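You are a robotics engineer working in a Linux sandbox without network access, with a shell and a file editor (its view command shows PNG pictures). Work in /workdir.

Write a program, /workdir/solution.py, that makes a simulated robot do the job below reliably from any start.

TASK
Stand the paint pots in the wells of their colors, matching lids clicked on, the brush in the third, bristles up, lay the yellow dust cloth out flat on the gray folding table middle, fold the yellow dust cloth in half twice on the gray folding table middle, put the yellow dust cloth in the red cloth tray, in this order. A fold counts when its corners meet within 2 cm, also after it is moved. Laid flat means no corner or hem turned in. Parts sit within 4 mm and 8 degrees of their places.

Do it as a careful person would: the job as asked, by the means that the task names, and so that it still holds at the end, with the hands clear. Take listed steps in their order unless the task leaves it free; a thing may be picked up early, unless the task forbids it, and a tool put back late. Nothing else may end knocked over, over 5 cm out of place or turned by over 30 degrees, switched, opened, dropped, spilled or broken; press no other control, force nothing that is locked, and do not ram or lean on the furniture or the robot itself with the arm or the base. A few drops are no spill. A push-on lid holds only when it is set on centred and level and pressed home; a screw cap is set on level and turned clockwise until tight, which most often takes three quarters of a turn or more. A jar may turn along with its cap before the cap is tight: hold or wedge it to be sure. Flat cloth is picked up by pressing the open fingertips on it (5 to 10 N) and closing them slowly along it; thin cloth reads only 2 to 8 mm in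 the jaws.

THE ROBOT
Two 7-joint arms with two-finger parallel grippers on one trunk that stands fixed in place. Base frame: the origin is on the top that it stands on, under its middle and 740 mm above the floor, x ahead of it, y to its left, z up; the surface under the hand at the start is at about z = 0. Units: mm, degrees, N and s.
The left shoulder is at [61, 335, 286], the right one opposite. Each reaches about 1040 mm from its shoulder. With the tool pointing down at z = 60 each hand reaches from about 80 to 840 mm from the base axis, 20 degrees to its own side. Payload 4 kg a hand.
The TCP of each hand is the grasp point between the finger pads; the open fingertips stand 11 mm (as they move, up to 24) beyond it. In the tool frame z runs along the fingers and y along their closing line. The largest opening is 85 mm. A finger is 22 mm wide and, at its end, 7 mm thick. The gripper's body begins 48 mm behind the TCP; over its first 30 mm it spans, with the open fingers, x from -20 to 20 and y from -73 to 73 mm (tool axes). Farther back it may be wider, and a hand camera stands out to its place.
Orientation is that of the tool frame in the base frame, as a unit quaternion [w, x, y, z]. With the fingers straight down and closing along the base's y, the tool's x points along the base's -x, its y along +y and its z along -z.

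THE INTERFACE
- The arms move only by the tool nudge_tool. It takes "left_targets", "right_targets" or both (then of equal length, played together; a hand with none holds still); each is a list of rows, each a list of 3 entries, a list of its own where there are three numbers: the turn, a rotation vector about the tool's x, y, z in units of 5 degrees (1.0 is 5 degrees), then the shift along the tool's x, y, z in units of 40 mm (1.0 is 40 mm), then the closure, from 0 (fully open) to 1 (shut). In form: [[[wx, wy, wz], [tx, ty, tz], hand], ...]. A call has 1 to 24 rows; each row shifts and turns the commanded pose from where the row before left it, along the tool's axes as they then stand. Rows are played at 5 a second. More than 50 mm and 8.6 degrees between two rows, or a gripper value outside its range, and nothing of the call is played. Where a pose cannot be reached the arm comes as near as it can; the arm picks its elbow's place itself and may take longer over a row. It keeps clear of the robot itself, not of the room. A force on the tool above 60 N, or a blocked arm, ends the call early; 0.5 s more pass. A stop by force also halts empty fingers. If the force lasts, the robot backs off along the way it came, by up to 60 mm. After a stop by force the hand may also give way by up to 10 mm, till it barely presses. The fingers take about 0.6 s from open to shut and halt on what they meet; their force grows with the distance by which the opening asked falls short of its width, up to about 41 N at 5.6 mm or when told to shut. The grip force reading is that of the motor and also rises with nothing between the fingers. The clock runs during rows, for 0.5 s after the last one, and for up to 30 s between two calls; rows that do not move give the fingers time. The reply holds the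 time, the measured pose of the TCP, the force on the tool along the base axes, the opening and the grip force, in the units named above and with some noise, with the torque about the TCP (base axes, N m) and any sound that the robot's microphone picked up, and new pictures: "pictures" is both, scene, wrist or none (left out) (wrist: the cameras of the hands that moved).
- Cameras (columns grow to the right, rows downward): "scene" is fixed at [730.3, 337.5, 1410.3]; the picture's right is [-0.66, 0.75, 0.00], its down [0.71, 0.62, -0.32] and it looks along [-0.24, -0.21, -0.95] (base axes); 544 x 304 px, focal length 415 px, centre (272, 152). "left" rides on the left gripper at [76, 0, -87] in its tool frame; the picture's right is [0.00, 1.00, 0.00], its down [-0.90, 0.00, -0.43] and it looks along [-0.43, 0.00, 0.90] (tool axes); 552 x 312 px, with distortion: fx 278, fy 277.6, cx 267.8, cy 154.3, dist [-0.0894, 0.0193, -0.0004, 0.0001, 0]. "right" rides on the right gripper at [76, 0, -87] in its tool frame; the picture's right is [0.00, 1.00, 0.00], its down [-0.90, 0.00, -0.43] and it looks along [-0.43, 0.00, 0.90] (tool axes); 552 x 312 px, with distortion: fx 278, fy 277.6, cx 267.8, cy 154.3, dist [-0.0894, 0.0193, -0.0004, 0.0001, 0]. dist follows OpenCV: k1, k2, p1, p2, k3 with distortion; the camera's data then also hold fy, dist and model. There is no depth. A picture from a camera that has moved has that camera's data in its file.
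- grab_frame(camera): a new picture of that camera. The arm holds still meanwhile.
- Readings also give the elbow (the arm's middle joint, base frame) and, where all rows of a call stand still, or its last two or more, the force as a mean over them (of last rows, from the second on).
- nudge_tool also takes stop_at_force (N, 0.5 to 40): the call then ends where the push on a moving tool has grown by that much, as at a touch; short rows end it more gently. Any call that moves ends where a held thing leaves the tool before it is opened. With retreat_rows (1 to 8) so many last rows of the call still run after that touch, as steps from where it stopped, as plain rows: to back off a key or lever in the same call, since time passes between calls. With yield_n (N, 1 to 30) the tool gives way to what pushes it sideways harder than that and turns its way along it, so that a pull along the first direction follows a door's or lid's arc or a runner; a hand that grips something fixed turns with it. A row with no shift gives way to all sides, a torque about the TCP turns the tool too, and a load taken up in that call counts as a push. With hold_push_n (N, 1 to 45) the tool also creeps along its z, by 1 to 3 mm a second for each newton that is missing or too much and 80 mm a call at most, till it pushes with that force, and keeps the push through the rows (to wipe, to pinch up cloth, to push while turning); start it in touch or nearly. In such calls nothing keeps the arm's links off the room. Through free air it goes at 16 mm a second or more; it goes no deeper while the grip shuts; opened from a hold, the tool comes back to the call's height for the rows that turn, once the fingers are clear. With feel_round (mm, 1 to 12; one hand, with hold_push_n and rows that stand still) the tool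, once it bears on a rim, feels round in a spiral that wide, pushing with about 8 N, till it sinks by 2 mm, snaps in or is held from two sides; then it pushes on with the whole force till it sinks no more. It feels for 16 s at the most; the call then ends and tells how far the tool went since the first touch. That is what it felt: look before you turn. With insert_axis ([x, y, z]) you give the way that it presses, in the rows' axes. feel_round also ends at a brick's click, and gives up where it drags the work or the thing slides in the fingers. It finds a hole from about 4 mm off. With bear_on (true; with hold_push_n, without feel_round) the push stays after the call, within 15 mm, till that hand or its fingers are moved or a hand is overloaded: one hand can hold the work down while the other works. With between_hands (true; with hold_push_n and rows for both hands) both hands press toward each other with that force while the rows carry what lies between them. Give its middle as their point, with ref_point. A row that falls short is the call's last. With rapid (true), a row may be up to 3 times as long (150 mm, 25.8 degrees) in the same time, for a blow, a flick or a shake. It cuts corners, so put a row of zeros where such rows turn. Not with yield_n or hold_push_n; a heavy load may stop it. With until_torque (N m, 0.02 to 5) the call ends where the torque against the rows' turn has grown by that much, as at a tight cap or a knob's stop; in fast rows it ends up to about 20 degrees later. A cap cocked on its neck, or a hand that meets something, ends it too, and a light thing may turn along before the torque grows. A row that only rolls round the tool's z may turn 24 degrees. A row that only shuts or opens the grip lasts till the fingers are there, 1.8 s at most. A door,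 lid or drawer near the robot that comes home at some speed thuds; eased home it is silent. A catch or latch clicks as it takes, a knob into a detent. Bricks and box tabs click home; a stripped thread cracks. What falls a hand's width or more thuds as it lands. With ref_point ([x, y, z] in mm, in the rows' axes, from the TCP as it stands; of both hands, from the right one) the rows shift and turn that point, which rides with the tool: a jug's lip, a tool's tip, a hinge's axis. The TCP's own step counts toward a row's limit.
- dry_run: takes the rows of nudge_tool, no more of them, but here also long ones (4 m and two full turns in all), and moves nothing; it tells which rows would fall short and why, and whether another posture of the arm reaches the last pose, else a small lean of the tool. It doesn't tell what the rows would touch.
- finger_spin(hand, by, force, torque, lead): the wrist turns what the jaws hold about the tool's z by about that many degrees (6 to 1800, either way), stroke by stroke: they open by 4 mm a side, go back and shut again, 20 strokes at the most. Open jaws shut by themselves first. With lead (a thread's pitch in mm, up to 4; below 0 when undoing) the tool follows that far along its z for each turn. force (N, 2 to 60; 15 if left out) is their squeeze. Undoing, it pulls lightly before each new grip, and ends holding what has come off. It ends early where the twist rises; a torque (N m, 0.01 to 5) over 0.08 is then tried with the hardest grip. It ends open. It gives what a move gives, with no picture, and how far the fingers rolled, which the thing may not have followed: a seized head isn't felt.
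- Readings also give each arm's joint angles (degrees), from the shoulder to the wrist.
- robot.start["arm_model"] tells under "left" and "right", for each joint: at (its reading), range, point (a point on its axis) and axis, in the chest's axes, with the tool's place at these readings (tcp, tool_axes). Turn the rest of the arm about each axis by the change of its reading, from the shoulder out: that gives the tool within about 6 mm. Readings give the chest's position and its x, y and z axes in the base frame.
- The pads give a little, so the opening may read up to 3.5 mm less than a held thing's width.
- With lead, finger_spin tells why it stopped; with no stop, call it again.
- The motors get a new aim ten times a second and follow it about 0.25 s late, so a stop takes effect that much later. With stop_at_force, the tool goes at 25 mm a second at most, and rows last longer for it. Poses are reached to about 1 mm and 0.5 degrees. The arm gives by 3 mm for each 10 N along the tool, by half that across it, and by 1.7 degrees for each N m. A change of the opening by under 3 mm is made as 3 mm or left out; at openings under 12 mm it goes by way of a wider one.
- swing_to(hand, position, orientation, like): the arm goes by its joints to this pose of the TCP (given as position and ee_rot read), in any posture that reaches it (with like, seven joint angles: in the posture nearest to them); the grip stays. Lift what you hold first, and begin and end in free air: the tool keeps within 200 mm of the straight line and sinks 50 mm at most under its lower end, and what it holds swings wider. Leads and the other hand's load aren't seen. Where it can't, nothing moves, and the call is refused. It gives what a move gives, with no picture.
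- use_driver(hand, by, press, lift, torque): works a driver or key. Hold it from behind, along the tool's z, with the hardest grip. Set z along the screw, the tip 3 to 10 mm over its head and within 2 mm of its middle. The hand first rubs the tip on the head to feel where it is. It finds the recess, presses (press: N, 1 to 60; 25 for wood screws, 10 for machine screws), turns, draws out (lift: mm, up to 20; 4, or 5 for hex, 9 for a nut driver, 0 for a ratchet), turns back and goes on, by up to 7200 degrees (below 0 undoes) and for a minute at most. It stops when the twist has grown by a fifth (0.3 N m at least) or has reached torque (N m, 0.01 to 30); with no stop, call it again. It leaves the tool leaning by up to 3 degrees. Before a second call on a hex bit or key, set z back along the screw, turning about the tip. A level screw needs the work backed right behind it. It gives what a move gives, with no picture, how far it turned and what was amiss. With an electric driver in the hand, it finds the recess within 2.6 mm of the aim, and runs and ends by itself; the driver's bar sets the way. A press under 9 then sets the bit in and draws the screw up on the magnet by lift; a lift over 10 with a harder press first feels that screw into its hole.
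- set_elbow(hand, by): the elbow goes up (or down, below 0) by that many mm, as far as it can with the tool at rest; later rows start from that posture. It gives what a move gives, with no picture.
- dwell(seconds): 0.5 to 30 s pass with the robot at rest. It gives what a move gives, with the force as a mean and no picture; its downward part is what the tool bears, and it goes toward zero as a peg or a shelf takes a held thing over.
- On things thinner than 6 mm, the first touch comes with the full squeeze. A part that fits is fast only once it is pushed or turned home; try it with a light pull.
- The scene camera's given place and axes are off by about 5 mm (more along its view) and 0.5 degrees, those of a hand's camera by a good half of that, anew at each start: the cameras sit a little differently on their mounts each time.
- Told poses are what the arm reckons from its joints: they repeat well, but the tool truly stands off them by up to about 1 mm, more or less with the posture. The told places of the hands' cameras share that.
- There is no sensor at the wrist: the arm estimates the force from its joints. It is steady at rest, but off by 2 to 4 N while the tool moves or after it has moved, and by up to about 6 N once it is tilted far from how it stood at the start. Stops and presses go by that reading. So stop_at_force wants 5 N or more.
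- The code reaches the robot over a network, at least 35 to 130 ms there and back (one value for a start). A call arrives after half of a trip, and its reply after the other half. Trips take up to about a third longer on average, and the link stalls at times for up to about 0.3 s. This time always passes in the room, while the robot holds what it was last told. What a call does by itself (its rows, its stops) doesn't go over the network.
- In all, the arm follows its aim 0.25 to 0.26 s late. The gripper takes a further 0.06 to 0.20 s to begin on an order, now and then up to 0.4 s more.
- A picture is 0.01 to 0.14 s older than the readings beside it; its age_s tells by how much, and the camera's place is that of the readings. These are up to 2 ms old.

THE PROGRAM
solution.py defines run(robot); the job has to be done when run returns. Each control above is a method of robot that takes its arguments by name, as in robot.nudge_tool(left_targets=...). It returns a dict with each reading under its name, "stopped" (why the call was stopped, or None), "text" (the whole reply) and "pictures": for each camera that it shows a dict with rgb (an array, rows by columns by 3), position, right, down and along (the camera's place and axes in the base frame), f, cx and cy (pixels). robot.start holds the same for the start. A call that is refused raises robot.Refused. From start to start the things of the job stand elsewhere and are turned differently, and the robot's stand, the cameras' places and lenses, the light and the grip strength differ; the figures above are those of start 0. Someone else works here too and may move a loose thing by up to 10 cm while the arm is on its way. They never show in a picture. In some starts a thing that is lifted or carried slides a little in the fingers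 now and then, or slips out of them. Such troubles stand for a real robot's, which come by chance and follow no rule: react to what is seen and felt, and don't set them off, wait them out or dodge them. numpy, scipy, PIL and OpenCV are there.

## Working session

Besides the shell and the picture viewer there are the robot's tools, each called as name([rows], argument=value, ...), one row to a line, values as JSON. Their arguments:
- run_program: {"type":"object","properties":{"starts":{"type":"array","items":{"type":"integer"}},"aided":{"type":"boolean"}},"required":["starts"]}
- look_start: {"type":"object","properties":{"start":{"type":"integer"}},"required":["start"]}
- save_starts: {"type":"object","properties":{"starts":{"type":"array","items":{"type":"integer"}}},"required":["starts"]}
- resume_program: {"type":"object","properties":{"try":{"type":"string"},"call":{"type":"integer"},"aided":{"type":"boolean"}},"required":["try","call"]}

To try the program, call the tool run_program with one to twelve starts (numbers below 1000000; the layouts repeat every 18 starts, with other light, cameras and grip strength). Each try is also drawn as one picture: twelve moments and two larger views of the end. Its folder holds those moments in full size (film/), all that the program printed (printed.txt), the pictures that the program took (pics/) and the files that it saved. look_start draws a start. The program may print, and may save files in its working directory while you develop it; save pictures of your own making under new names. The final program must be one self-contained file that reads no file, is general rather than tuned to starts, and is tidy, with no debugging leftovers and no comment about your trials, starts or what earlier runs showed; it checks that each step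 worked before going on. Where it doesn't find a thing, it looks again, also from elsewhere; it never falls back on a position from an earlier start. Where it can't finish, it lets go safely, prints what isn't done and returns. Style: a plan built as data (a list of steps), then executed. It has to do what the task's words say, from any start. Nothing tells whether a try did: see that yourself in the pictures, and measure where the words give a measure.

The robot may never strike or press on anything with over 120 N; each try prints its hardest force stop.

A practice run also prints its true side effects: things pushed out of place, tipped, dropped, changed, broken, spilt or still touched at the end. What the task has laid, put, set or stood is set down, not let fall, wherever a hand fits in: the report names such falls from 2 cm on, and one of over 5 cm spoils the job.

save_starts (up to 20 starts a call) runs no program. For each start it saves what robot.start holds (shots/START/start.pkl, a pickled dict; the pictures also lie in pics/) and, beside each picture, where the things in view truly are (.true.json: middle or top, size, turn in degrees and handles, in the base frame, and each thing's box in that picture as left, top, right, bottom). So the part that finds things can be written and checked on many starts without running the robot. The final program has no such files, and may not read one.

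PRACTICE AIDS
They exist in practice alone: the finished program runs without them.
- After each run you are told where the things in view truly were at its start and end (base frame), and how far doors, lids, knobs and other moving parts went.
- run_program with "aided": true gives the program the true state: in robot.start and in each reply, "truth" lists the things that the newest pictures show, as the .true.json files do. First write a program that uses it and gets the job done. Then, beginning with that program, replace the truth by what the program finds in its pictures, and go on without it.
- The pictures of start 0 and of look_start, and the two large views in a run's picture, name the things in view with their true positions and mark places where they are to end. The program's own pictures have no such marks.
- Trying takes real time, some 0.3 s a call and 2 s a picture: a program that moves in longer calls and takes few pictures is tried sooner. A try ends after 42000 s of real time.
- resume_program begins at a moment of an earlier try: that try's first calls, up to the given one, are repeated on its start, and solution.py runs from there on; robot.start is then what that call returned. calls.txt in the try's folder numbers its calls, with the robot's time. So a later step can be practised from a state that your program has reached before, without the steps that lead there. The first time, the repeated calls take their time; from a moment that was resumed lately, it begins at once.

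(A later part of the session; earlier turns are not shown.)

```bash
cd /workdir && cat src/g_cloth.py
```

```text
# ---------------------------------------------------------------- handling the cloth
# Most moves with the cloth are of one kind: pinch it, let it hang, glide it onto the table and let go.
# Held by two corners it spreads out. Held by the ends of its middle line it falls in half, corner on corner.

MIDDLE_SIZE = 400.0
ROBOT_BLOCKS = [block((0, 0), (0, 0), 50, 60), block((0, 0), (42, 0), 32, 110),
                block((61, 335), (61, 335), 54, 300), block((61, -335), (61, -335), 54, 300)]


@dataclasses.dataclass
class Grip:
    """A place to pinch: the fingers close along the heading, give or take the play in degrees."""
    xy: np.ndarray
    heading: float
    opening: float
    play: float = 0.0
    height: float = 2.0
    upright: float = 12.0       # the lean that costs one
    slant: float = None         # at a corner: from the heading to the line that halves the corner


@dataclasses.dataclass
class Hold:
    """How the cloth hangs from its grips, and how it is to lie behind them when it has landed."""
    grips: list
    span: float                 # between the hands
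    drop: float                 # from the fingertips down to the hem
    lead: float                 # of the cloth ahead of the hands
    width: float
    body: float = None          # held by an edge or a corner: the heading from there into the cloth
    lean: tuple = (0.0,)        # of the fingers, in the last keys
    strict: float = 12.0        # the miss of that lean that costs one
    rear: tuple = (0.0, 0.0)    # toward the side that had better trail, as long as the cost of its leading
    clockwise: float = 0.0      # the cost of each degree that the cloth is turned that way, which tends to skew it
    bias: float = 0.0           # of the pinches, toward the side that will trail
    stray: float = 25.0         # the cost of landing wholly outside the table's middle
    nearest: float = 0.0        # the least x that is sought for the middle of the landed cloth
    then: object = None         # from a flight to the holds that may come next, the likeliest first
    after: object = None        # from a flight to the further cost of how it leaves the cloth
    EXACT = 0                   # in so many last keys the lean has to be the wished one

    @property
    def length(self):
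        return self.drop + self.lead

    @property
    def glide(self):
        """Rows of distance ahead and height of the fingertips that lay the cloth out behind them, hem first."""
        drop = self.drop
        return np.array([(0, drop + 18), (70, drop - 22), (drop / 2 + 58, drop / 2), (drop + 14, 32), (drop + 36, 18)])


class Lay(Hold):
    """A hold by an edge. Its glide ends straight down, so that the held hem lands ahead, and with a stroke onward."""
    OVER, SLANT, PULL, LEAN, EXACT = 28.0, -4.0, 2.8, 28.0, 2

    @property
    def length(self):
        return self.drop + self.lead + 20

    @property
    def glide(self):
        drop, end = self.drop, self.drop + 32
        return np.vstack([super().glide[:3], (drop + 10, self.OVER + 16), (end, self.OVER),
                          (end + self.SLANT, 10), (end + self.SLANT, 5), (end + 35, 5)])


@dataclasses.dataclass
class Flight:
    """A planned move: each hand's grip and its keys from the pinch on, and how the cloth lands."""
    cost: float
    hold: Hold
    grips: dict
    keys: dict
    course: float
    ahead: np.ndarray           # at the pinch: toward the side of the cloth that will lead
    shape: np.ndarray           # the landed cloth's corners, the two by the hands first

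    def part(self, first, last=None):
        return [keys[first:last] for keys in self.keys.values()]


@dataclasses.dataclass
class Arch:
    """How one hand, which holds a hem by its faces, carries it over to the far end of the cloth."""
    far: np.ndarray             # where the held spot of the hem is to come to lie
    course: float               # from there along the cloth
    length: float
    depth: float                # of the cloth between the fingers
    ANGLES = np.radians([0, 25, 57, 90, 115, 137, 155, 168, 180])
    LEANS = np.array([-70, -53, -24, 8, 29, 40, 46, 48, 48.0])
    TOP, HEIGHT, END = 3, 1.07, 14.0

    def keys(self, short=0.0):
        """The hand's poses, if the hem is to stop so far short of the end."""
        radius, onward = (self.length - short) / 2 - self.depth, heading(self.course)
        places = (self.length + short) / 2 + radius * np.cos(self.ANGLES)
        heights = 4 + (self.END - 4) * self.ANGLES / np.pi + self.HEIGHT * radius * np.sin(self.ANGLES)
        return by_tips([pose(self.far + onward * place, height, self.course - 90, onward * lean, 0.0)
                        for place, height, lean in zip(places, heights, self.LEANS)])


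class ClothHandler:
    """Plans and makes single moves with the cloth."""
    STRETCH, TILT = 6.0, 0.7

    def __init__(self, scene):
        self.scene, self.body = scene, scene.body

    # ------------------------------------------------------------ planning

    @staticmethod
    def pinch_ways(hand, grip):
        """The ways down onto a grip, with their costs."""
        ways, costs = [], []
        for turn in (0.0, -grip.play, grip.play)[:3 if grip.play else 1]:
            for yaw in hand.yaws(grip.xy, grip.heading + 90 + turn):
                for lean in (0, -4, 4, -10, 10, -20, 20):
                    low = tip_pose(grip.xy + heading(yaw) * lean * 0.4, grip.height + abs(lean) * 0.17, yaw,
                                   heading(yaw) * lean, grip.opening)
                    ways.append([moved(low, dz=SAFE_HEIGHT), moved(low, dz=40), low])
                    costs.append((turn / 15) ** 2 + (lean / grip.upright) ** 2)
        return np.array(ways), np.array(costs)

    def pinches(self, grips, keep=3):
        """The cheapest ways to take the grips, no two alike in their wrists' turns: (cost, {hand: (grip, pose)})."""
        body, found = self.body, []
        for hands in itertools.permutations(body.hands):
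            options = [self.pinch_ways(hand, grip) for hand, grip in zip(hands, grips)]
            options += [(np.array([[body.rest_pose(hands[1])] * 3]), 0.0)] * (2 - len(grips))
            trials = [Rehearsal(hand, ways, body.blocks(), steps=1) for hand, (ways, _) in zip(hands, options)]
            costs = [trial.cost + extra for trial, (_, extra) in zip(trials, options)]
            picks = np.array(list(itertools.product(*[np.argsort(cost)[:10] for cost in costs])))
            gaps = gap_between(trials[0].balls[picks[:, 0]], COARSE_RADII, trials[1].balls[picks[:, 1]], COARSE_RADII)
            total = sum(cost[pick] for cost, pick in zip(costs, picks.T)) + 2 * tightest(gaps, 10, 45)
            seen = []
            for i in np.argsort(total):
                lows = np.array([trial.ways[pick, -1] for trial, pick in zip(trials, picks[i])])
                if total[i] < FORBIDDEN and all(abs(lows[:, 3] - other).max() > 90 for other in seen):
                    seen.append(lows[:, 3])
                    found.append((float(total[i]), dict(zip(hands, zip(grips, lows)))))
        return sorted(found, key=lambda option: option[0])[:keep]

    def ease(self, grips):
        """The cost of taking these grips."""
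        return min([FORBIDDEN] + [cost for cost, _ in self.pinches(grips, 1)])

    def outside(self, corners):
        """The share of a rectangle that lies outside the table's middle."""
        u, v = (share.reshape(-1, 1) for share in np.meshgrid(*[np.linspace(0.03, 0.97, 12)] * 2))
        points = corners[..., :1, :] + u * (corners[..., 1:2, :] - corners[..., :1, :]) \
            + v * (corners[..., 3:, :] - corners[..., :1, :])
        return np.clip((abs(points - self.scene.middle).max(-1) - MIDDLE_SIZE / 2) / 24 + 0.5, 0, 1).mean(-1)

    def room(self, points):
        """How far these places on the table are from the robot and from all that stands there."""
        tray = self.scene.tray
        beside = (abs(spun(points - tray.xy, -tray.yaw)) - (tray.LENGTH / 2, tray.WIDTH / 2)).max(-1)
        return np.minimum(plan_gap(points, np.array(ROBOT_BLOCKS + self.body.things())).min(-1), beside)

    def landings(self, hold):
        """Places to land the cloth on: rows of cost, the hands' last x and y, and their course; and the cloth's corners."""
        shifts = np.array([(x, y) for x in range(-40, 161, 20) for y in range(-120, 121, 30)], float)
        centres = np.maximum(self.scene.middle, (hold.nearest, -math.inf)) + shifts
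        along, aside = np.linspace(20 - hold.glide[-1, 0], hold.lead + 6, 21), np.linspace(-0.5, 0.5, 17) * hold.width
        swept = np.array([*itertools.product(along, aside[::8]), *itertools.product(along[::10], aside)])
        rows, corners = [], []
        for course in range(-180, 180, 15):
            ends = centres + heading(course) * (hold.length / 2 - hold.lead)
            shapes = centres[:, None] + rectangle((0, 0), course, hold.length, hold.width)
            cost = hold.stray * self.outside(shapes) + (shifts ** 2).sum(1) / 130 ** 2 \
                + 2 * squeeze(self.room(ends[:, None] + spun(swept, course)).min(1), 4, 25)
            best = np.argsort(cost)[[0, 1, 2, 4, 7, 11, 17, 25]]
            rows.append(np.c_[cost[best], ends[best], np.full(len(best), course)]), corners.append(shapes[best])
        rows, corners = np.vstack(rows), np.vstack(corners)
        return rows[rows[:, 0] < FORBIDDEN], corners[rows[:, 0] < FORBIDDEN]

    @staticmethod
    def ways(hold, taken, ends, courses):
        """For each landing, each hand's keys from the pinch to the end of the glide, and how far the cloth turns."""
        glide, places = hold.glide, np.array([grip.xy for grip, _ in taken.values()])
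        centre = places.mean(0)
        line = bearing(places[0] - places[-1]) if len(places) == 2 else hold.body + 90
        if hold.body is None:
            turns = wrap(courses - line - 90, 180)
        else:
            ahead = line + 90 + 180 * (abs(wrap(line + 90 - hold.body)) < 90)
            turns = wrap(courses - ahead)
        onward = np.array([heading(course) for course in courses])
        shares = np.r_[0, 0, 0, 0.33, 0.67, [1] * (1 + len(glide))]
        spans = np.r_[0, min(hold.span, apart(places[0], places[-1])), [hold.span] * (len(shares) - 2)]
        ways = {}
        for (hand, (grip, low)), side in zip(taken.items(), (1, -1) if len(places) == 2 else (0,)):
            half = np.array([[heading(line + turn * share) * side for share in shares] for turn in turns])
            keys = np.zeros(half.shape[:2] + (7,))
            keys[:, :, :2] = centre + (ends - onward * glide[-1, 0] - centre)[:, None] * shares[:, None] + half * spans[:, None] / 2
            keys[:, 6:, :2] += onward[:, None] * glide[:, :1]
            keys[:, 0, :2] = grip.xy
            keys[:, :, 2] = np.r_[max(min(110.0, hold.drop / 2), tip_of(low)[2]), [hold.drop + 45] * 5, glide[:, 1]]
            twist = 0.0
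            if grip.slant is not None:
                twist = wrap(bearing(-heading(line) * side - heading(ahead)) - grip.heading - grip.slant)
            keys[:, :, 3] = low[3] + turns[:, None] * shares + twist * np.r_[0, 0.5, 0.5, [1] * (3 + len(glide))]
            ways[hand] = keys
        wishes = onward[:, None] * np.r_[[0] * (len(shares) - len(hold.lean)), hold.lean][:, None]
        leans = easy_leans({hand: keys[:, :, :3].reshape(-1, 3) for hand, keys in ways.items()}, wishes.reshape(-1, 2))
        for hand, (grip, low) in taken.items():
            keys = ways[hand]
            misses, last = leans[hand].reshape(wishes.shape) - wishes, len(shares) - hold.EXACT
            misses[:, last:] *= np.maximum(0, 1 - 6 / (np.linalg.norm(misses[:, last:], axis=2, keepdims=True) + 1e-9))
            keys[:, :, 4:6] = wishes + misses
            keys[:, 0, 4:6] = (keys[:, 0, 4:6] + low[4:6]) / 2
            ways[hand] = np.concatenate([np.tile(low, (len(turns), 1, 1)), by_tips(keys)], 1)
            ways[hand][:, :2, :2] -= hold.bias * np.array([[heading(angle)] for angle in courses - turns])
        return ways, turns

    def flights(self, hold, pinches=None):
        """The flights that can be made with a hold, the easiest first."""
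        pinches = pinches or self.pinches(hold.grips)
        rows, shapes = self.landings(hold) if pinches else ((), ())
        flights = []
        for cost, taken in pinches if len(rows) else ():
            ways, turns = self.ways(hold, taken, rows[:, 1:3], rows[:, 3])
            ahead = np.array([heading(angle) for angle in rows[:, 3] - turns])
            total = cost + rows[:, 0] + (turns / 120) ** 2 + np.maximum(0, ahead @ hold.rear) - hold.clockwise * np.minimum(0, turns)
            easy, onward = np.ones(len(rows), bool), np.array([heading(course) for course in rows[:, 3]])
            for hand, keys in ways.items():
                leans = (keys[:, -len(hold.lean):, 4:6] * onward[:, None]).sum(2)
                total += (((leans - hold.lean) / hold.strict) ** 2).mean(1)
                if hold.EXACT:
                    total += 1.5 * np.maximum(leans[:, -1], 0) + np.linalg.norm(keys[:, -1, 4:6], axis=1) / 3
                azimuth = np.degrees(np.arctan2(*(keys[:, :, 1::-1] - hand.model.shoulder[1::-1]).transpose(2, 0, 1)))
                easy &= abs(keys[:, :, 3] - azimuth).max(1) < 185
            ranks = ((rows[:, 3] == rows[:, 3:]) & (total < total[:, None])).sum(1)
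            picks = np.flatnonzero(easy)[np.argsort((total + 0.8 * ranks)[easy])[:52]]
            strains = self.body.rate({hand: keys[picks] for hand, keys in ways.items()}) if len(picks) else ()
            flights += [(Flight(total[i] + strain, hold, {hand: grip for hand, (grip, _) in taken.items()},
                                {hand: keys[i] for hand, keys in ways.items()}, rows[i, 3], ahead[i], shapes[i]), strain)
                        for i, strain in zip(picks, strains)]
        flights.sort(key=lambda pair: pair[0].cost)
        for flight, strain in flights[:3] if flights and flights[0][0].cost >= FORBIDDEN else ():
            eased, flight.keys = self.body.polish(flight.keys, np.r_[[0.02] * (len(hold.glide) + 5), 0.1, 0.3])
            flight.cost += eased - strain
        return sorted((flight for flight, _ in flights if flight.cost < FORBIDDEN), key=lambda flight: flight.cost)

    def plan(self, hold):
        """The best flight for a hold, with a view to the move that is to follow it; or None."""
        tried = []
        for flight in self.flights(hold):
            if flight.cost >= min([FORBIDDEN] + [other.cost - 0.3 for other in tried]) or len(tried) == 16:
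                break
            if all(abs(flight.shape - other.shape).max() > 45 for other in tried):
                flight.cost += hold.after(flight) if hold.after else 0
                if hold.then:
                    flight.cost += min(FORBIDDEN / 2, max(self.ease(following.grips) for following in hold.then(flight)))
                tried.append(flight)
        tried.sort(key=lambda flight: flight.cost)
        best = None
        for flight in tried[:5]:
            if best and best.cost < flight.cost + 1.5:
                break
            if hold.then and flight.cost < FORBIDDEN / 2:
                following = self.flights(hold.then(flight)[0])
                flight.cost += min(following[0].cost, FORBIDDEN / 4) * 0.7 if following else FORBIDDEN / 2
            best = flight if not best or flight.cost < best.cost else best
        return best

    # ------------------------------------------------------------ moving

    def press(self, lows, force):
        """Sets the fingertips on the cloth at these poses; a hand with none keeps out of the way."""
        body = self.body
        body.travel({hand: moved(lows[hand], dz=SAFE_HEIGHT) if hand in lows else body.rest_pose(hand) for hand in body.hands})
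        body.play_out(Path(*lows).to(*[moved(low, dz=14) for low in lows.values()]))
        for hand in lows:
            hand.aim = moved(hand.pose, opening=hand.aim[6])
        body.play_out(Path(*lows).to(*[moved(low, dz=1) for low in lows.values()], rows=2))
        self.bear_down(list(lows), force)

    def bear_down(self, hands, force):
        self.body.play(Path(*hands).to(*[hand.braced(force) for hand in hands], rows=3).wait(1), hold_push_n=force)

    def slide_jaws(self, hands, openings, force, stroke=(0.0, 0.0)):
        """Opens or closes the fingers step by step while their tips stay pressed on the cloth.

        The tips reach out as they close, and the hand makes room for that a row late, so that the push never drops."""
        path, step = Path(*hands), np.array(stroke) / len(openings)
        rises = 0.6 * np.diff(tip_reach(np.r_[hands[0].aim[6], openings]))
        for opening, rise in zip(openings, rises if rises.sum() < 0 else np.r_[0.3, rises]):
            path.to(*[moved(p, step, rise, opening) for p in path.ends()])
        self.body.play(path.wait(2) if step.any() else path, hold_push_n=force)

    def rise_to(self, hands, height, speed):
        self.body.play_out(Path(*hands).to(*[moved(hand.aim, dz=height - tip_of(hand.aim)[2]) for hand in hands], speed=speed))

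    def pinch(self, flight, force):
        """Pinches the cloth up and lifts it a little; gives the thickness in each of the hold's grips."""
        hands, opening = list(flight.keys), flight.hold.grips[0].opening
        self.press({hand: keys[0] for hand, keys in flight.keys.items()}, force)
        self.slide_jaws(hands, [*np.linspace(opening, 14, max(2, round(opening / 16)))[1:], 0.0], force)
        self.rise_to(hands, 26, 60)
        return np.array([hand.opening for hand in hands])

    def put_back(self, flight, opening):
        """Undoes a pinch: the fingers draw the cloth flat again as they open."""
        hands = list(flight.keys)
        self.rise_to(hands, 4, 60)
        self.bear_down(hands, 7)
        self.slide_jaws(hands, np.linspace(14, opening, round(opening / 14)), 7)
        self.rise_to(hands, 35, 90)

    def hang(self, flight):
        """Lifts the pinched cloth and draws the hands apart, a hem till it is taut. The rest of the flight keeps that span."""
        hands, wide = list(flight.keys), [keys[3] for keys in flight.keys.values()]
        by_hem = isinstance(flight.hold, Lay)
        slack = max(-8.0 * by_hem, flight.hold.span - apart(flight.hold.grips[0].xy, flight.hold.grips[-1].xy))
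        line = unit((tip_of(wide[0]) - tip_of(wide[-1]))[:2])

        def widened(by):
            return [moved(p, side * line * by / 2) for p, side in zip(wide, (1, -1))]

        def tension():
            return float((hands[-1].force - hands[0].force)[:2] @ line / 2)

        self.body.play_out(Path(*hands).through(flight.part(1, 2), 130).through(flight.part(2, 3), 190).wait(1))
        if len(hands) < 2:
            return
        gain, idle = -min(slack, 16) * by_hem, None
        if slack + gain > 8 and self.body.play(Path(*hands).to(*widened(gain), speed=14), stop_at_force=12):
            gain = apart(*[tip_of(hand.pose) for hand in hands]) - flight.hold.span - 8
        for gain in np.arange(gain, min(gain + 37, 25), 4) if by_hem else ():
            self.body.play_out(Path(*hands).to(*widened(gain)).wait(3))
            idle = np.clip(tension(), 0, 4) if idle is None else idle
            if tension() - idle > Lay.PULL:
                break
        self.change_span(flight, gain)

    def change_span(self, flight, gain):
        """Fits the rest of a flight to the span that the cloth has allowed. With a much shorter one it is planned anew."""
        first, second = flight.part(3)
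        lines = (first - second)[:, :2] / np.linalg.norm((first - second)[:, :2], axis=1, keepdims=True)
        first[:, :2] += lines * gain / 2
        second[:, :2] -= lines * gain / 2
        if gain < -14:
            taken = {hand: (flight.grips[hand], keys[0]) for hand, keys in flight.keys.items()}
            others = self.flights(dataclasses.replace(flight.hold, span=flight.hold.span + gain), [(0.0, taken)])
            if not others:
                raise Trouble("the cloth is held too short to be laid out")
            flight.keys, flight.course, flight.shape = others[0].keys, others[0].course, others[0].shape

    def glide(self, flight):
        """Lets the pinched cloth hang, and lays it out behind the hands."""
        hands = list(flight.keys)
        self.hang(flight)
        self.body.raise_elbows(hands, 15)
        self.body.play_out(Path(*hands).through(flight.part(3, 8), 190).wait(4))
        self.body.raise_elbows(hands, 12)
        path = Path(*hands).through(flight.part(8, 10), 150)
        if any(hand.joints[1] < 0 for hand in hands):   # the upper arm passes the upright, where its elbow may stray
            self.body.play_out(path)
            self.body.raise_elbows(hands, 22)
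            path = Path(*hands)
        self.body.play_out(path.through(flight.part(10, 12), 90))

    def let_go(self, flight):
        """Lets go of a crease and draws the fingers off it."""
        path = Path(*flight.keys).grip(36, 2).wait(1)
        self.body.play_out(path.to(*[moved(p, heading(flight.course) * 40, 30) for p in path.ends()], speed=80).up(70))

    def set_down(self, flight):
        """Lands the held hem. The fingers open, pressed on it, as they stroke onward, and so draw the pinches flat.

        Where the arms have no room for that, the hem is just let go."""
        body, hands, onward = self.body, list(flight.keys), heading(flight.course)
        path, stroke = Path(*hands), onward * np.diff(flight.hold.glide[-2:, 0])
        landed = [moved(keys[-2], dz=np.linalg.norm(keys[-2, 4:6]) * 0.17) for keys in flight.keys.values()]
        path.through(flight.part(-3, -2), 60).to(*landed, speed=60)
        if body.make_room({hand: np.vstack([rows, moved(rows[-1], stroke)]) for hand, rows in path.rows.items()}):
            body.play_out(path.wait(1))
            if body.make_room({hand: np.array([hand.aim, moved(hand.aim, stroke)]) for hand in hands}):
                self.bear_down(hands, 9)
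                self.slide_jaws(hands, np.linspace(12, 44, 5), 9, stroke)
                body.play_out(Path(*hands).up(30, speed=90).up(70))
                return
        body.play_out(Path(*hands).grip(44, 3).up(100))

    def stretch(self, spots, moves):
        """Presses both hands on the cloth and draws it taut between them; tells whether they could reach."""
        line = bearing(spots[1] - spots[0])
        found = [option for turn in (0, 90) for option in self.pinches([Grip(xy, line + turn, 0.0, upright=20) for xy in spots], 1)]
        for cost, taken in sorted(found, key=lambda option: option[0]):
            ways = {hand: np.array([[low, moved(low, move)]]) for (hand, (_, low)), move in zip(taken.items(), moves)}
            if max(cost, self.body.rate(ways)[0]) < FORBIDDEN / 4:
                self.press({hand: way[0, 0] for hand, way in ways.items()}, self.STRETCH)
                path = Path(*ways).to(*[moved(hand.aim, move) for hand, move in zip(ways, moves)], speed=40)
                self.body.play(path.wait(2), hold_push_n=self.STRETCH)
                self.body.play_out(Path(*ways).up(12, speed=30).up(100))
                return True
        return False

    def stroke(self, corner, outward, length):
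        """Strokes a corner flat from so far inside it. One finger holds the cloth down while the other one opens."""
        opening = min(length + 22, 80.0)
        shift = outward * (opening - 10) / 2
        for _, taken in self.pinches([Grip(corner - outward * (length + 12) + shift, bearing(outward), opening, 15)], 1):
            for hand, (_, low) in taken.items():
                self.press({hand: by_tips(np.r_[tip_of(low) - (*shift, 0), low[3], low[4:6] + outward * self.TILT, 10])}, 8)
                self.slide_jaws([hand], np.linspace(10, opening, 9)[1:], 8, shift)
                self.body.play_out(Path(hand).up(30, speed=90).up(70))
                return True
        return False

    def pat(self, spots, outward):
        """Presses the cloth flat with the shut fingertips, spot after spot."""
        body, options = self.body, []
        for hand in body.hands:
            ways, costs = [], []
            for yaw, lean, aside in itertools.product(hand.yaws(spots[0], bearing(outward) + 90), (0, -10, 10, -20, 20), (0, -5, 5)):
                lows = [tip_pose(spot, 2 + abs(aside) * 0.19, yaw, outward * lean + across(outward) * aside)
                        for spot in (spots[0], spots[-1])]
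                ways.append([moved(lows[0], dz=SAFE_HEIGHT), *lows, moved(lows[1], dz=SAFE_HEIGHT)])
                costs.append((lean / 14) ** 2 + (aside / 4) ** 2 + abs(yaw - hand.aim[3]) / 180)
            costs = body.rate({hand: np.array(ways)}) + costs
            options.append((costs.min() + (hand is body.right), hand, ways[np.argmin(costs)]))
        cost, hand, way = min(options, key=lambda option: option[0])
        if cost >= FORBIDDEN:
            for part in np.array_split(spots, 2) if len(spots) > 2 else ():
                self.pat(part, outward)
            return
        body.travel({other: way[0] if other is hand else body.rest_pose(other) for other in body.hands})
        path = Path(hand)
        for low in np.linspace(way[1], way[2], len(spots)):
            body.play_out(path.to(moved(low, dz=26)).to(moved(low, dz=3), speed=60))
            body.play(Path(hand).wait(5), hold_push_n=14)
            path = Path(hand).to(moved(low, dz=26))
        body.play_out(path.up(100))

    def drag(self, corners, goal):
        """Slides a folded cloth, with the open fingertips pressed on its middle, till its corners lie at the goal."""
        hand, start, end = self.body.left, corners.mean(0), goal.mean(0)
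        diagonal = bearing(corners[3] - corners[1])
        shares, ways, costs = np.linspace(0, 1, 7), [], []
        least, rim = wrap(bearing(goal[3] - goal[1]) - diagonal), subdivided(corners[None, [0, 1, 2, 3, 0]], 3)[0] - start
        for bow, late, yaw, lean, whole in itertools.product((0, 0.12, -0.1, -0.2), (0.0, 0.35), hand.yaws(start, diagonal, 45),
                                                             (0, -8, 8, -16, 16), (least, least - 360 * np.sign(least))[:1 + (abs(least) > 90)]):
            places = start + np.outer(shares, end - start) + np.outer(np.sin(np.pi * shares ** 0.7), across(end - start) * bow)
            turns = whole * np.clip((shares - late) / 0.6, 0, 1)
            room = self.room(np.array([place + spun(rim, turn) for place, turn in zip(places, turns)]))
            ways.append([pose(place, 7 + abs(lean) * 0.17, yaw + turn, heading(yaw + turn) * lean, 80) for place, turn in zip(places, turns)])
            costs.append(abs(bow) * 8 + abs(lean) / 4 + late + abs(whole) / 90 + abs(wrap(yaw - diagonal - 90, 180)) / 20
                         + 3 * np.minimum(squeeze(room[1:].min(), 0, 30), 20))
        ways = by_tips(ways)
        costs = self.body.rate({hand: ways}) + costs
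        if costs.min() >= FORBIDDEN:
            raise Trouble("no way to slide the cloth")
        way = ways[np.argmin(costs)]
        self.press({hand: way[0]}, 9)
        self.body.play(Path(hand).through([way[1:] + np.eye(7)[2] * (hand.aim[2] - way[0, 2])], 90).wait(1), hold_push_n=9)
        self.body.play_out(Path(hand).up(30, speed=80).up(70))

    def take_edge(self, key, outward, least):
        """Takes the part of the cloth that stands out over the table's edge by its faces; it must be at least so thick."""
        body, hand = self.body, self.body.left
        above, beside, wide = self.edge_approach(key, outward)
        body.travel({hand: above})
        body.play_out(Path(hand).to(beside).to(wide, speed=70).wait(1))
        body.play_out(Path(hand).grip(14, 4).grip(0).wait(2))
        if hand.opening < least:
            body.play_out(Path(hand).grip(70, 3).to(beside, speed=70).to(above))
            raise Trouble("the fingers did not take all the layers")

    @staticmethod
    def edge_approach(key, outward):
        return [moved(key, outward * 25, 135, 70), moved(key, outward * 50, 0, 70), moved(key, opening=70)]

    def tow(self, keys):
        """Presses the leaning fingers down on what lies under them and slides it along through these poses."""
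        body, hand = self.body, self.body.left
        body.play(Path(hand).up(-10, speed=12), stop_at_force=6)
        sunk = np.eye(7)[2] * (hand.aim[2] - 2 - keys[0, 2])
        body.play_out(Path(hand).through([keys + sunk], 90).wait(1))

    def slip_out(self, back=(0.0, 0.0, 0.0)):
        """Lets go of an edge that is held by its faces: the upper finger opens, and the lower one is drawn out."""
        body, hand = self.body, self.body.left
        axes, loose = axes_of(hand.aim), moved(hand.aim, opening=32)
        loose[:3] += axes[:, 1] * np.sign(axes[2, 1]) * 14
        body.play_out(Path(hand).to(loose, rows=3).wait(2))
        body.play_out(Path(hand).to(loose - np.r_[unit(axes[:, 2] + back) * 45, np.zeros(4)], speed=70).up(90))
```

```bash
cd /workdir && cat src/f_sheet.py src/i_main.py
```

```text
# ---------------------------------------------------------------- seeing the cloth

CLOTH = np.array([333.0, 272.0])


def fit_line(points):
    """A point on the line through these points, its direction, and how far they stray from it."""
    dx, dy, x, y = cv2.fitLine(np.float32(points), cv2.DIST_HUBER, 0.7, 0.01, 0.01)[:, 0].astype(float)
    along = np.array([dx, dy]) * np.sign(np.array([dx, dy]) @ (points[-1] - points[0]))
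    return np.array([x, y]), along, float(np.std((points - (x, y)) @ across(along)))


def crossing(first, second):
    normal = across(second[1])
    return first[0] + first[1] * ((second[0] - first[0]) @ normal) / (first[1] @ normal + 1e-9)


def side_lengths(corners):
    return np.linalg.norm(np.roll(corners, -1, 0) - corners, axis=1)


def is_yellow(colours):
    red, blue = colours[..., 1], colours[..., 2]
    return (blue < -0.52) & (red < 0.6) & (red < -0.45 * blue)


def wings(view, hand, line):
    """How far a cloth that is pinched across its middle reaches along a line and against it: mostly, and at the most."""
    tip, out, aside, reaches = tip_of(hand.pose)[:2], np.arange(40.0, 190), np.arange(-44.0, 45, 2), []
    for way in (line, -line):
        places = tip + out[:, None] * way + aside[:, None, None] * across(line)
        colours, seen = view.at(np.dstack([places, np.full(places.shape[:2], 3.0)]))
        cloth = opened(is_yellow(colours) & seen, 1)
        ends = [out[row].max() for row in cloth if row.sum() > 50]
        reaches.append(np.percentile(ends, (50, 92)) if len(ends) > 4 else (math.nan, math.nan))
    return np.array(reaches)


@dataclasses.dataclass(eq=False)
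class Corner:
    """A point of the outline that may be one of the cloth's corners."""
    xy: np.ndarray
    sides: tuple                # the headings in which the outline leaves it, anticlockwise and clockwise
    index: int = 0
    trust: float = 1.0


class Sheet:
    """The cloth as one picture shows it from above: its outline runs anticlockwise, a point to each mm."""

    def __init__(self, view, near, reach=330, z=2.0):
        self.grid, colours, seen = view.plan(z, near, reach, 1.0)
        self.shade = colours[..., 0]
        red, blue = colours[..., 1], colours[..., 2]
        yellow = is_yellow(colours) & seen
        sheen = (blue < -0.27) & (red < -0.5 * blue) & (red > 0) & (self.shade > 0) & seen
        sheen &= closed(yellow, 12) | closed(yellow | opened(sheen & ~yellow, 4), 5)
        found = blobs(opened(closed(yellow | sheen, 2), 2), 2500)
        if not found:
            raise Trouble("the cloth is not in sight")
        self.mask = ndimage.binary_fill_holes(found[0])
        border = max(cv2.findContours(self.mask.astype(np.uint8), cv2.RETR_EXTERNAL, cv2.CHAIN_APPROX_NONE)[0], key=len)[:, 0]
        self.whole = ndimage.minimum_filter(seen, 9, mode="constant")[border[:, 1], border[:, 0]].mean() > 0.985
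        points = ndimage.gaussian_filter1d(self.grid[border[:, 1], border[:, 0]], 1.5, axis=0, mode="wrap")
        points = points[::int(np.sign(cv2.contourArea(np.float32(points), True)))]
        run = np.r_[0, np.cumsum(np.linalg.norm(np.diff(points, axis=0), axis=1))]
        self.outline = np.array([np.interp(np.arange(run[-1]), run, column) for column in points.T]).T
        self.area, self.centre = float(self.mask.sum()), self.grid[self.mask].mean(0)

    def stretch(self, first, last):
        return self.outline.take(np.arange(first, last), 0, mode="wrap")

    def quad(self):
        """The four-sided figure that fits the outline; its first side is a long one."""
        box = rectangle(*box_round(self.outline))[::-1]
        box = np.roll(box, int(apart(box[0], box[1]) < apart(box[1], box[2])), 0)
        lines = []
        for a, b in zip(box, np.roll(box, -1, 0)):
            along, depth = ((self.outline - a) @ np.c_[unit(b - a), across(unit(b - a))]).T
            mine = (depth < 45) & (along > 14) & (along < apart(a, b) - 14)
            lines.append(fit_line(self.outline[mine][np.argsort(along[mine])]) if mine.sum() > 20 else (a, unit(b - a)))
        return np.array([crossing(lines[i - 1], lines[i]) for i in range(4)])

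    def strays(self):
        """How far the outline strays from its four-sided figure, in mm: along the sides, and at each corner."""
        quad = self.quad()
        sides = np.array([block(a, b, 0, 0) for a, b in zip(quad, np.roll(quad, 1, 0))])
        reach, off = np.linalg.norm(self.outline[:, None] - quad, axis=2), plan_gap(self.outline, sides).min(1)
        near = reach <= np.clip(1.7 * reach.min(0), 30, 60)
        return off[~near.any(1)].max(initial=0), np.maximum(reach.min(0) - 2, (off[:, None] * near).max(0))

    def tips(self):
        """For each corner of its four-sided figure: its place, the way outward from it, and how much of it is missing."""
        quad = self.quad()
        return [(xy, unit(unit(xy - a) + unit(xy - b)), flaw)
                for xy, a, b, flaw in zip(quad, np.roll(quad, 1, 0), np.roll(quad, -1, 0), self.strays()[1])]

    def slack(self):
        """A spot just inside each corner; and for the long sides, the short ones and the diagonals, how much each pair lacks."""
        places, quad = self.grid[self.inside(13)], self.quad()
        spots = np.array([places[np.argmax(places @ outward)] for _, outward, _ in self.tips()])
        groups = (((0, 1), (2, 3)), (1, 0)), (((1, 2), (3, 0)), (0, 1)), (((0, 2), (1, 3)), (1, 1))
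        return spots, [{(i, j): max(np.linalg.norm(CLOTH * sides) - apart(quad[i], quad[j]),
                                    np.linalg.norm((CLOTH - 31) * sides) - apart(spots[i], spots[j])) for i, j in pairs}
                       for pairs, sides in groups]

    def flaws(self, size):
        """How far the outline is from a rectangle of this size, in mm: in length, in width, along its sides, at its corners."""
        along, corners = self.strays()
        return np.r_[abs(side_lengths(self.quad()).reshape(2, 2) - size).max(0), along, corners.max()]

    def fits(self, size, *limits):
        return bool(np.all(self.flaws(size) < limits))

    @property
    def folded(self):
        """Whether it is small and square like a cloth that is folded."""
        return self.area < 0.6 * np.prod(CLOTH) and self.area > 0.88 * np.prod(box_round(self.outline)[2:])

    def roughness(self, region):
        """The steepest changes of shade within a region, in per cent for each mm."""
        slopes = np.hypot(*np.gradient(cv2.GaussianBlur(self.shade, (0, 0), 1.8)))
        return 100 * float(np.percentile(slopes[region], 97)) if region.any() else math.inf

    def inside(self, margin):
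        return cv2.distanceTransform(self.mask.astype(np.uint8), cv2.DIST_L2, 3) > margin

    def corners(self):
        """The outline's points that look most like a corner lying flat: sharp, square, straight-sided and smooth."""
        before, after = (np.roll(self.outline, step, 0) - self.outline for step in (14, -14))
        angles = np.degrees(np.arctan2(after[:, 0] * before[:, 1] - after[:, 1] * before[:, 0], (after * before).sum(1))) % 360
        inside, corners = self.inside(4), []
        for i in np.flatnonzero((angles == ndimage.minimum_filter1d(angles, 41, mode="wrap")) & (angles < 135)):
            first, second = fit_line(self.stretch(i - 30, i - 4)), fit_line(self.stretch(i + 5, i + 31))
            angle = 180 - wrap(bearing(second[1]) - bearing(first[1]))
            blunt = min(apart(crossing(first, second), self.outline[i]), 8.0)
            inward = bearing(second[1] - first[1])
            rough = self.roughness(inside & (np.linalg.norm(self.grid - self.outline[i], axis=2) < 42))
            doubt = ((angle - 90) / 22) ** 2 + (max(0.0, blunt - 2) / 2.5) ** 2 + ((first[2] + second[2]) / 1.2) ** 2 \
                + min(3.0, (rough / 2.5) ** 2)
            corners.append(Corner(self.outline[i] - heading(inward) * min(blunt, 2.5),
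                                  (bearing(second[1]), bearing(-first[1])), i, math.exp(-doubt / 2)))
        return sorted(corners, key=lambda corner: -corner.trust)

    def hem_end(self, index, last):
        """A plain point of the outline, to stand in for the first or the last corner of a hem."""
        along = bearing(fit_line(self.stretch(index - 15, index + 16))[1]) + 90 * last
        return Corner(self.outline[index % len(self.outline)], (along, along + 90), index, 0.04)

    def hems(self):
        """Stretches of the outline that may each be one hem: how likely that is, its two ends, and its true length."""
        corners, round_it, hems = self.corners()[:6], len(self.outline), []
        pairs = list(itertools.permutations(corners, 2))
        for corner in corners[:3]:
            pairs += [(corner, self.hem_end(corner.index + 220, True)), (self.hem_end(corner.index - 220, False), corner)]
        sides = (self.quad() - np.roll(self.quad(), 1, 0)) * (self.area > 0.65 * np.prod(CLOTH))
        before, after = (np.roll(self.outline, step, 0) for step in (40, -40))
        chords = (after - before) / np.linalg.norm(after - before, axis=1, keepdims=True)
        dents = ((self.outline - before) * chords[:, ::-1] * [-1, 1]).sum(1)
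        for a, b in pairs:
            gap, length = apart(a.xy, b.xy), (b.index - a.index) % round_it
            if gap < 110 or length > 420:
                continue
            side = CLOTH[int(length < 305 and abs(sides @ unit(b.xy - a.xy)).max() < 292)]
            dent = max(0.0, dents.take(np.arange(a.index + 25, a.index + length - 25), mode="wrap").max() - 3)
            between = max([0.0] + [corner.trust for corner in corners if 20 < (corner.index - a.index) % round_it < length - 20])
            worth = math.sqrt(max(a.trust, 0.005) * max(b.trust, 0.005)) * min(1.0, length / 200) ** 2 \
                + 0.3 * math.exp(-((gap - side) / 16) ** 2) * (length < gap * 1.04 and a in corners and b in corners)
            worth *= (1.0 if side == CLOTH[1] else 0.6 * math.exp(-(max(0, length - 345) / 30) ** 2)) \
                / (1 + (dent / 9) ** 2) / (1 + (between / 0.25) ** 2)
            hems.append((worth, a, b, side if min(a.trust, b.trust) > 0.1 and length > 160 else min(side, length)))
        return [hem for hem in hems if hem[3] > 210]


# ---------------------------------------------------------------- the job

PATIENCE = 3300.0               # s after which a step that has failed is not tried again


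@dataclasses.dataclass
class Step:
    """A step of the job. Where it fails, the job goes back to the step that is named; with none, it ends there."""
    words: str
    action: object
    back_to: str = None


def make_plan(scene):
    parts, cloth = PartHandler(scene), ClothWork(scene)
    flat = "lay the cloth out flat"
    return [Step("find the things", scene.survey, "find the things"),
            *[Step(words, functools.partial(parts.fit_in, name)) for words, name in (
                ("stand the cream pot in its well", "cream pot"), ("stand the green pot in its well", "green pot"),
                ("click the cream lid on", "cream lid"), ("click the green lid on", "green lid"),
                ("stand the brush in the third well", "brush"))],
            Step(flat, cloth.lay_flat, flat),
            Step("fold the cloth in half", cloth.fold_once, flat),
            Step("press the crease", cloth.press_crease, flat),
            Step("fold the cloth in half again", cloth.fold_again, flat),
            Step("put the cloth in the tray", cloth.stow, flat)]


def clear_away(body):
    """Lowers whatever the hands still hold, lets go and takes them up out of the way."""
    holding = [hand for hand in body.hands if hand.aim[6] < 5 and hand.opening > 0.8]
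    with contextlib.suppress(Trouble, body.robot.Refused):
        if holding:
            height = min(tip_of(hand.aim)[2] for hand in holding)
            body.play(Path(*holding).up(min(-1, 20 - height), speed=25), stop_at_force=8)
    for hand in body.hands:
        with contextlib.suppress(Trouble, body.robot.Refused):
            if hand.aim[6] < 40 or tip_of(hand.aim)[2] < SAFE_HEIGHT:
                body.play(Path(hand).grip(max(44, hand.aim[6]), 3).up(max(1, SAFE_HEIGHT - tip_of(hand.aim)[2])))


def execute(plan, body, repeats=40):
    """Goes through the plan; gives the steps that are not done."""
    index = 0
    while index < len(plan):
        step = plan[index]
        try:
            step.action()
            index += 1
        except (Trouble, body.robot.Refused) as trouble:
            print(f"{step.words}: {trouble}")
            clear_away(body)
            if not step.back_to or not repeats or body.reply["clock"] > PATIENCE:
                break
            index, repeats = [other.words for other in plan].index(step.back_to), repeats - 1
    return plan[index:]


def run(robot):
    body = Body(robot)
    undone = execute(make_plan(Scene(body)), body)
    clear_away(body)
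    print("not done: " + "; ".join(step.words for step in undone) if undone else "all done")
```

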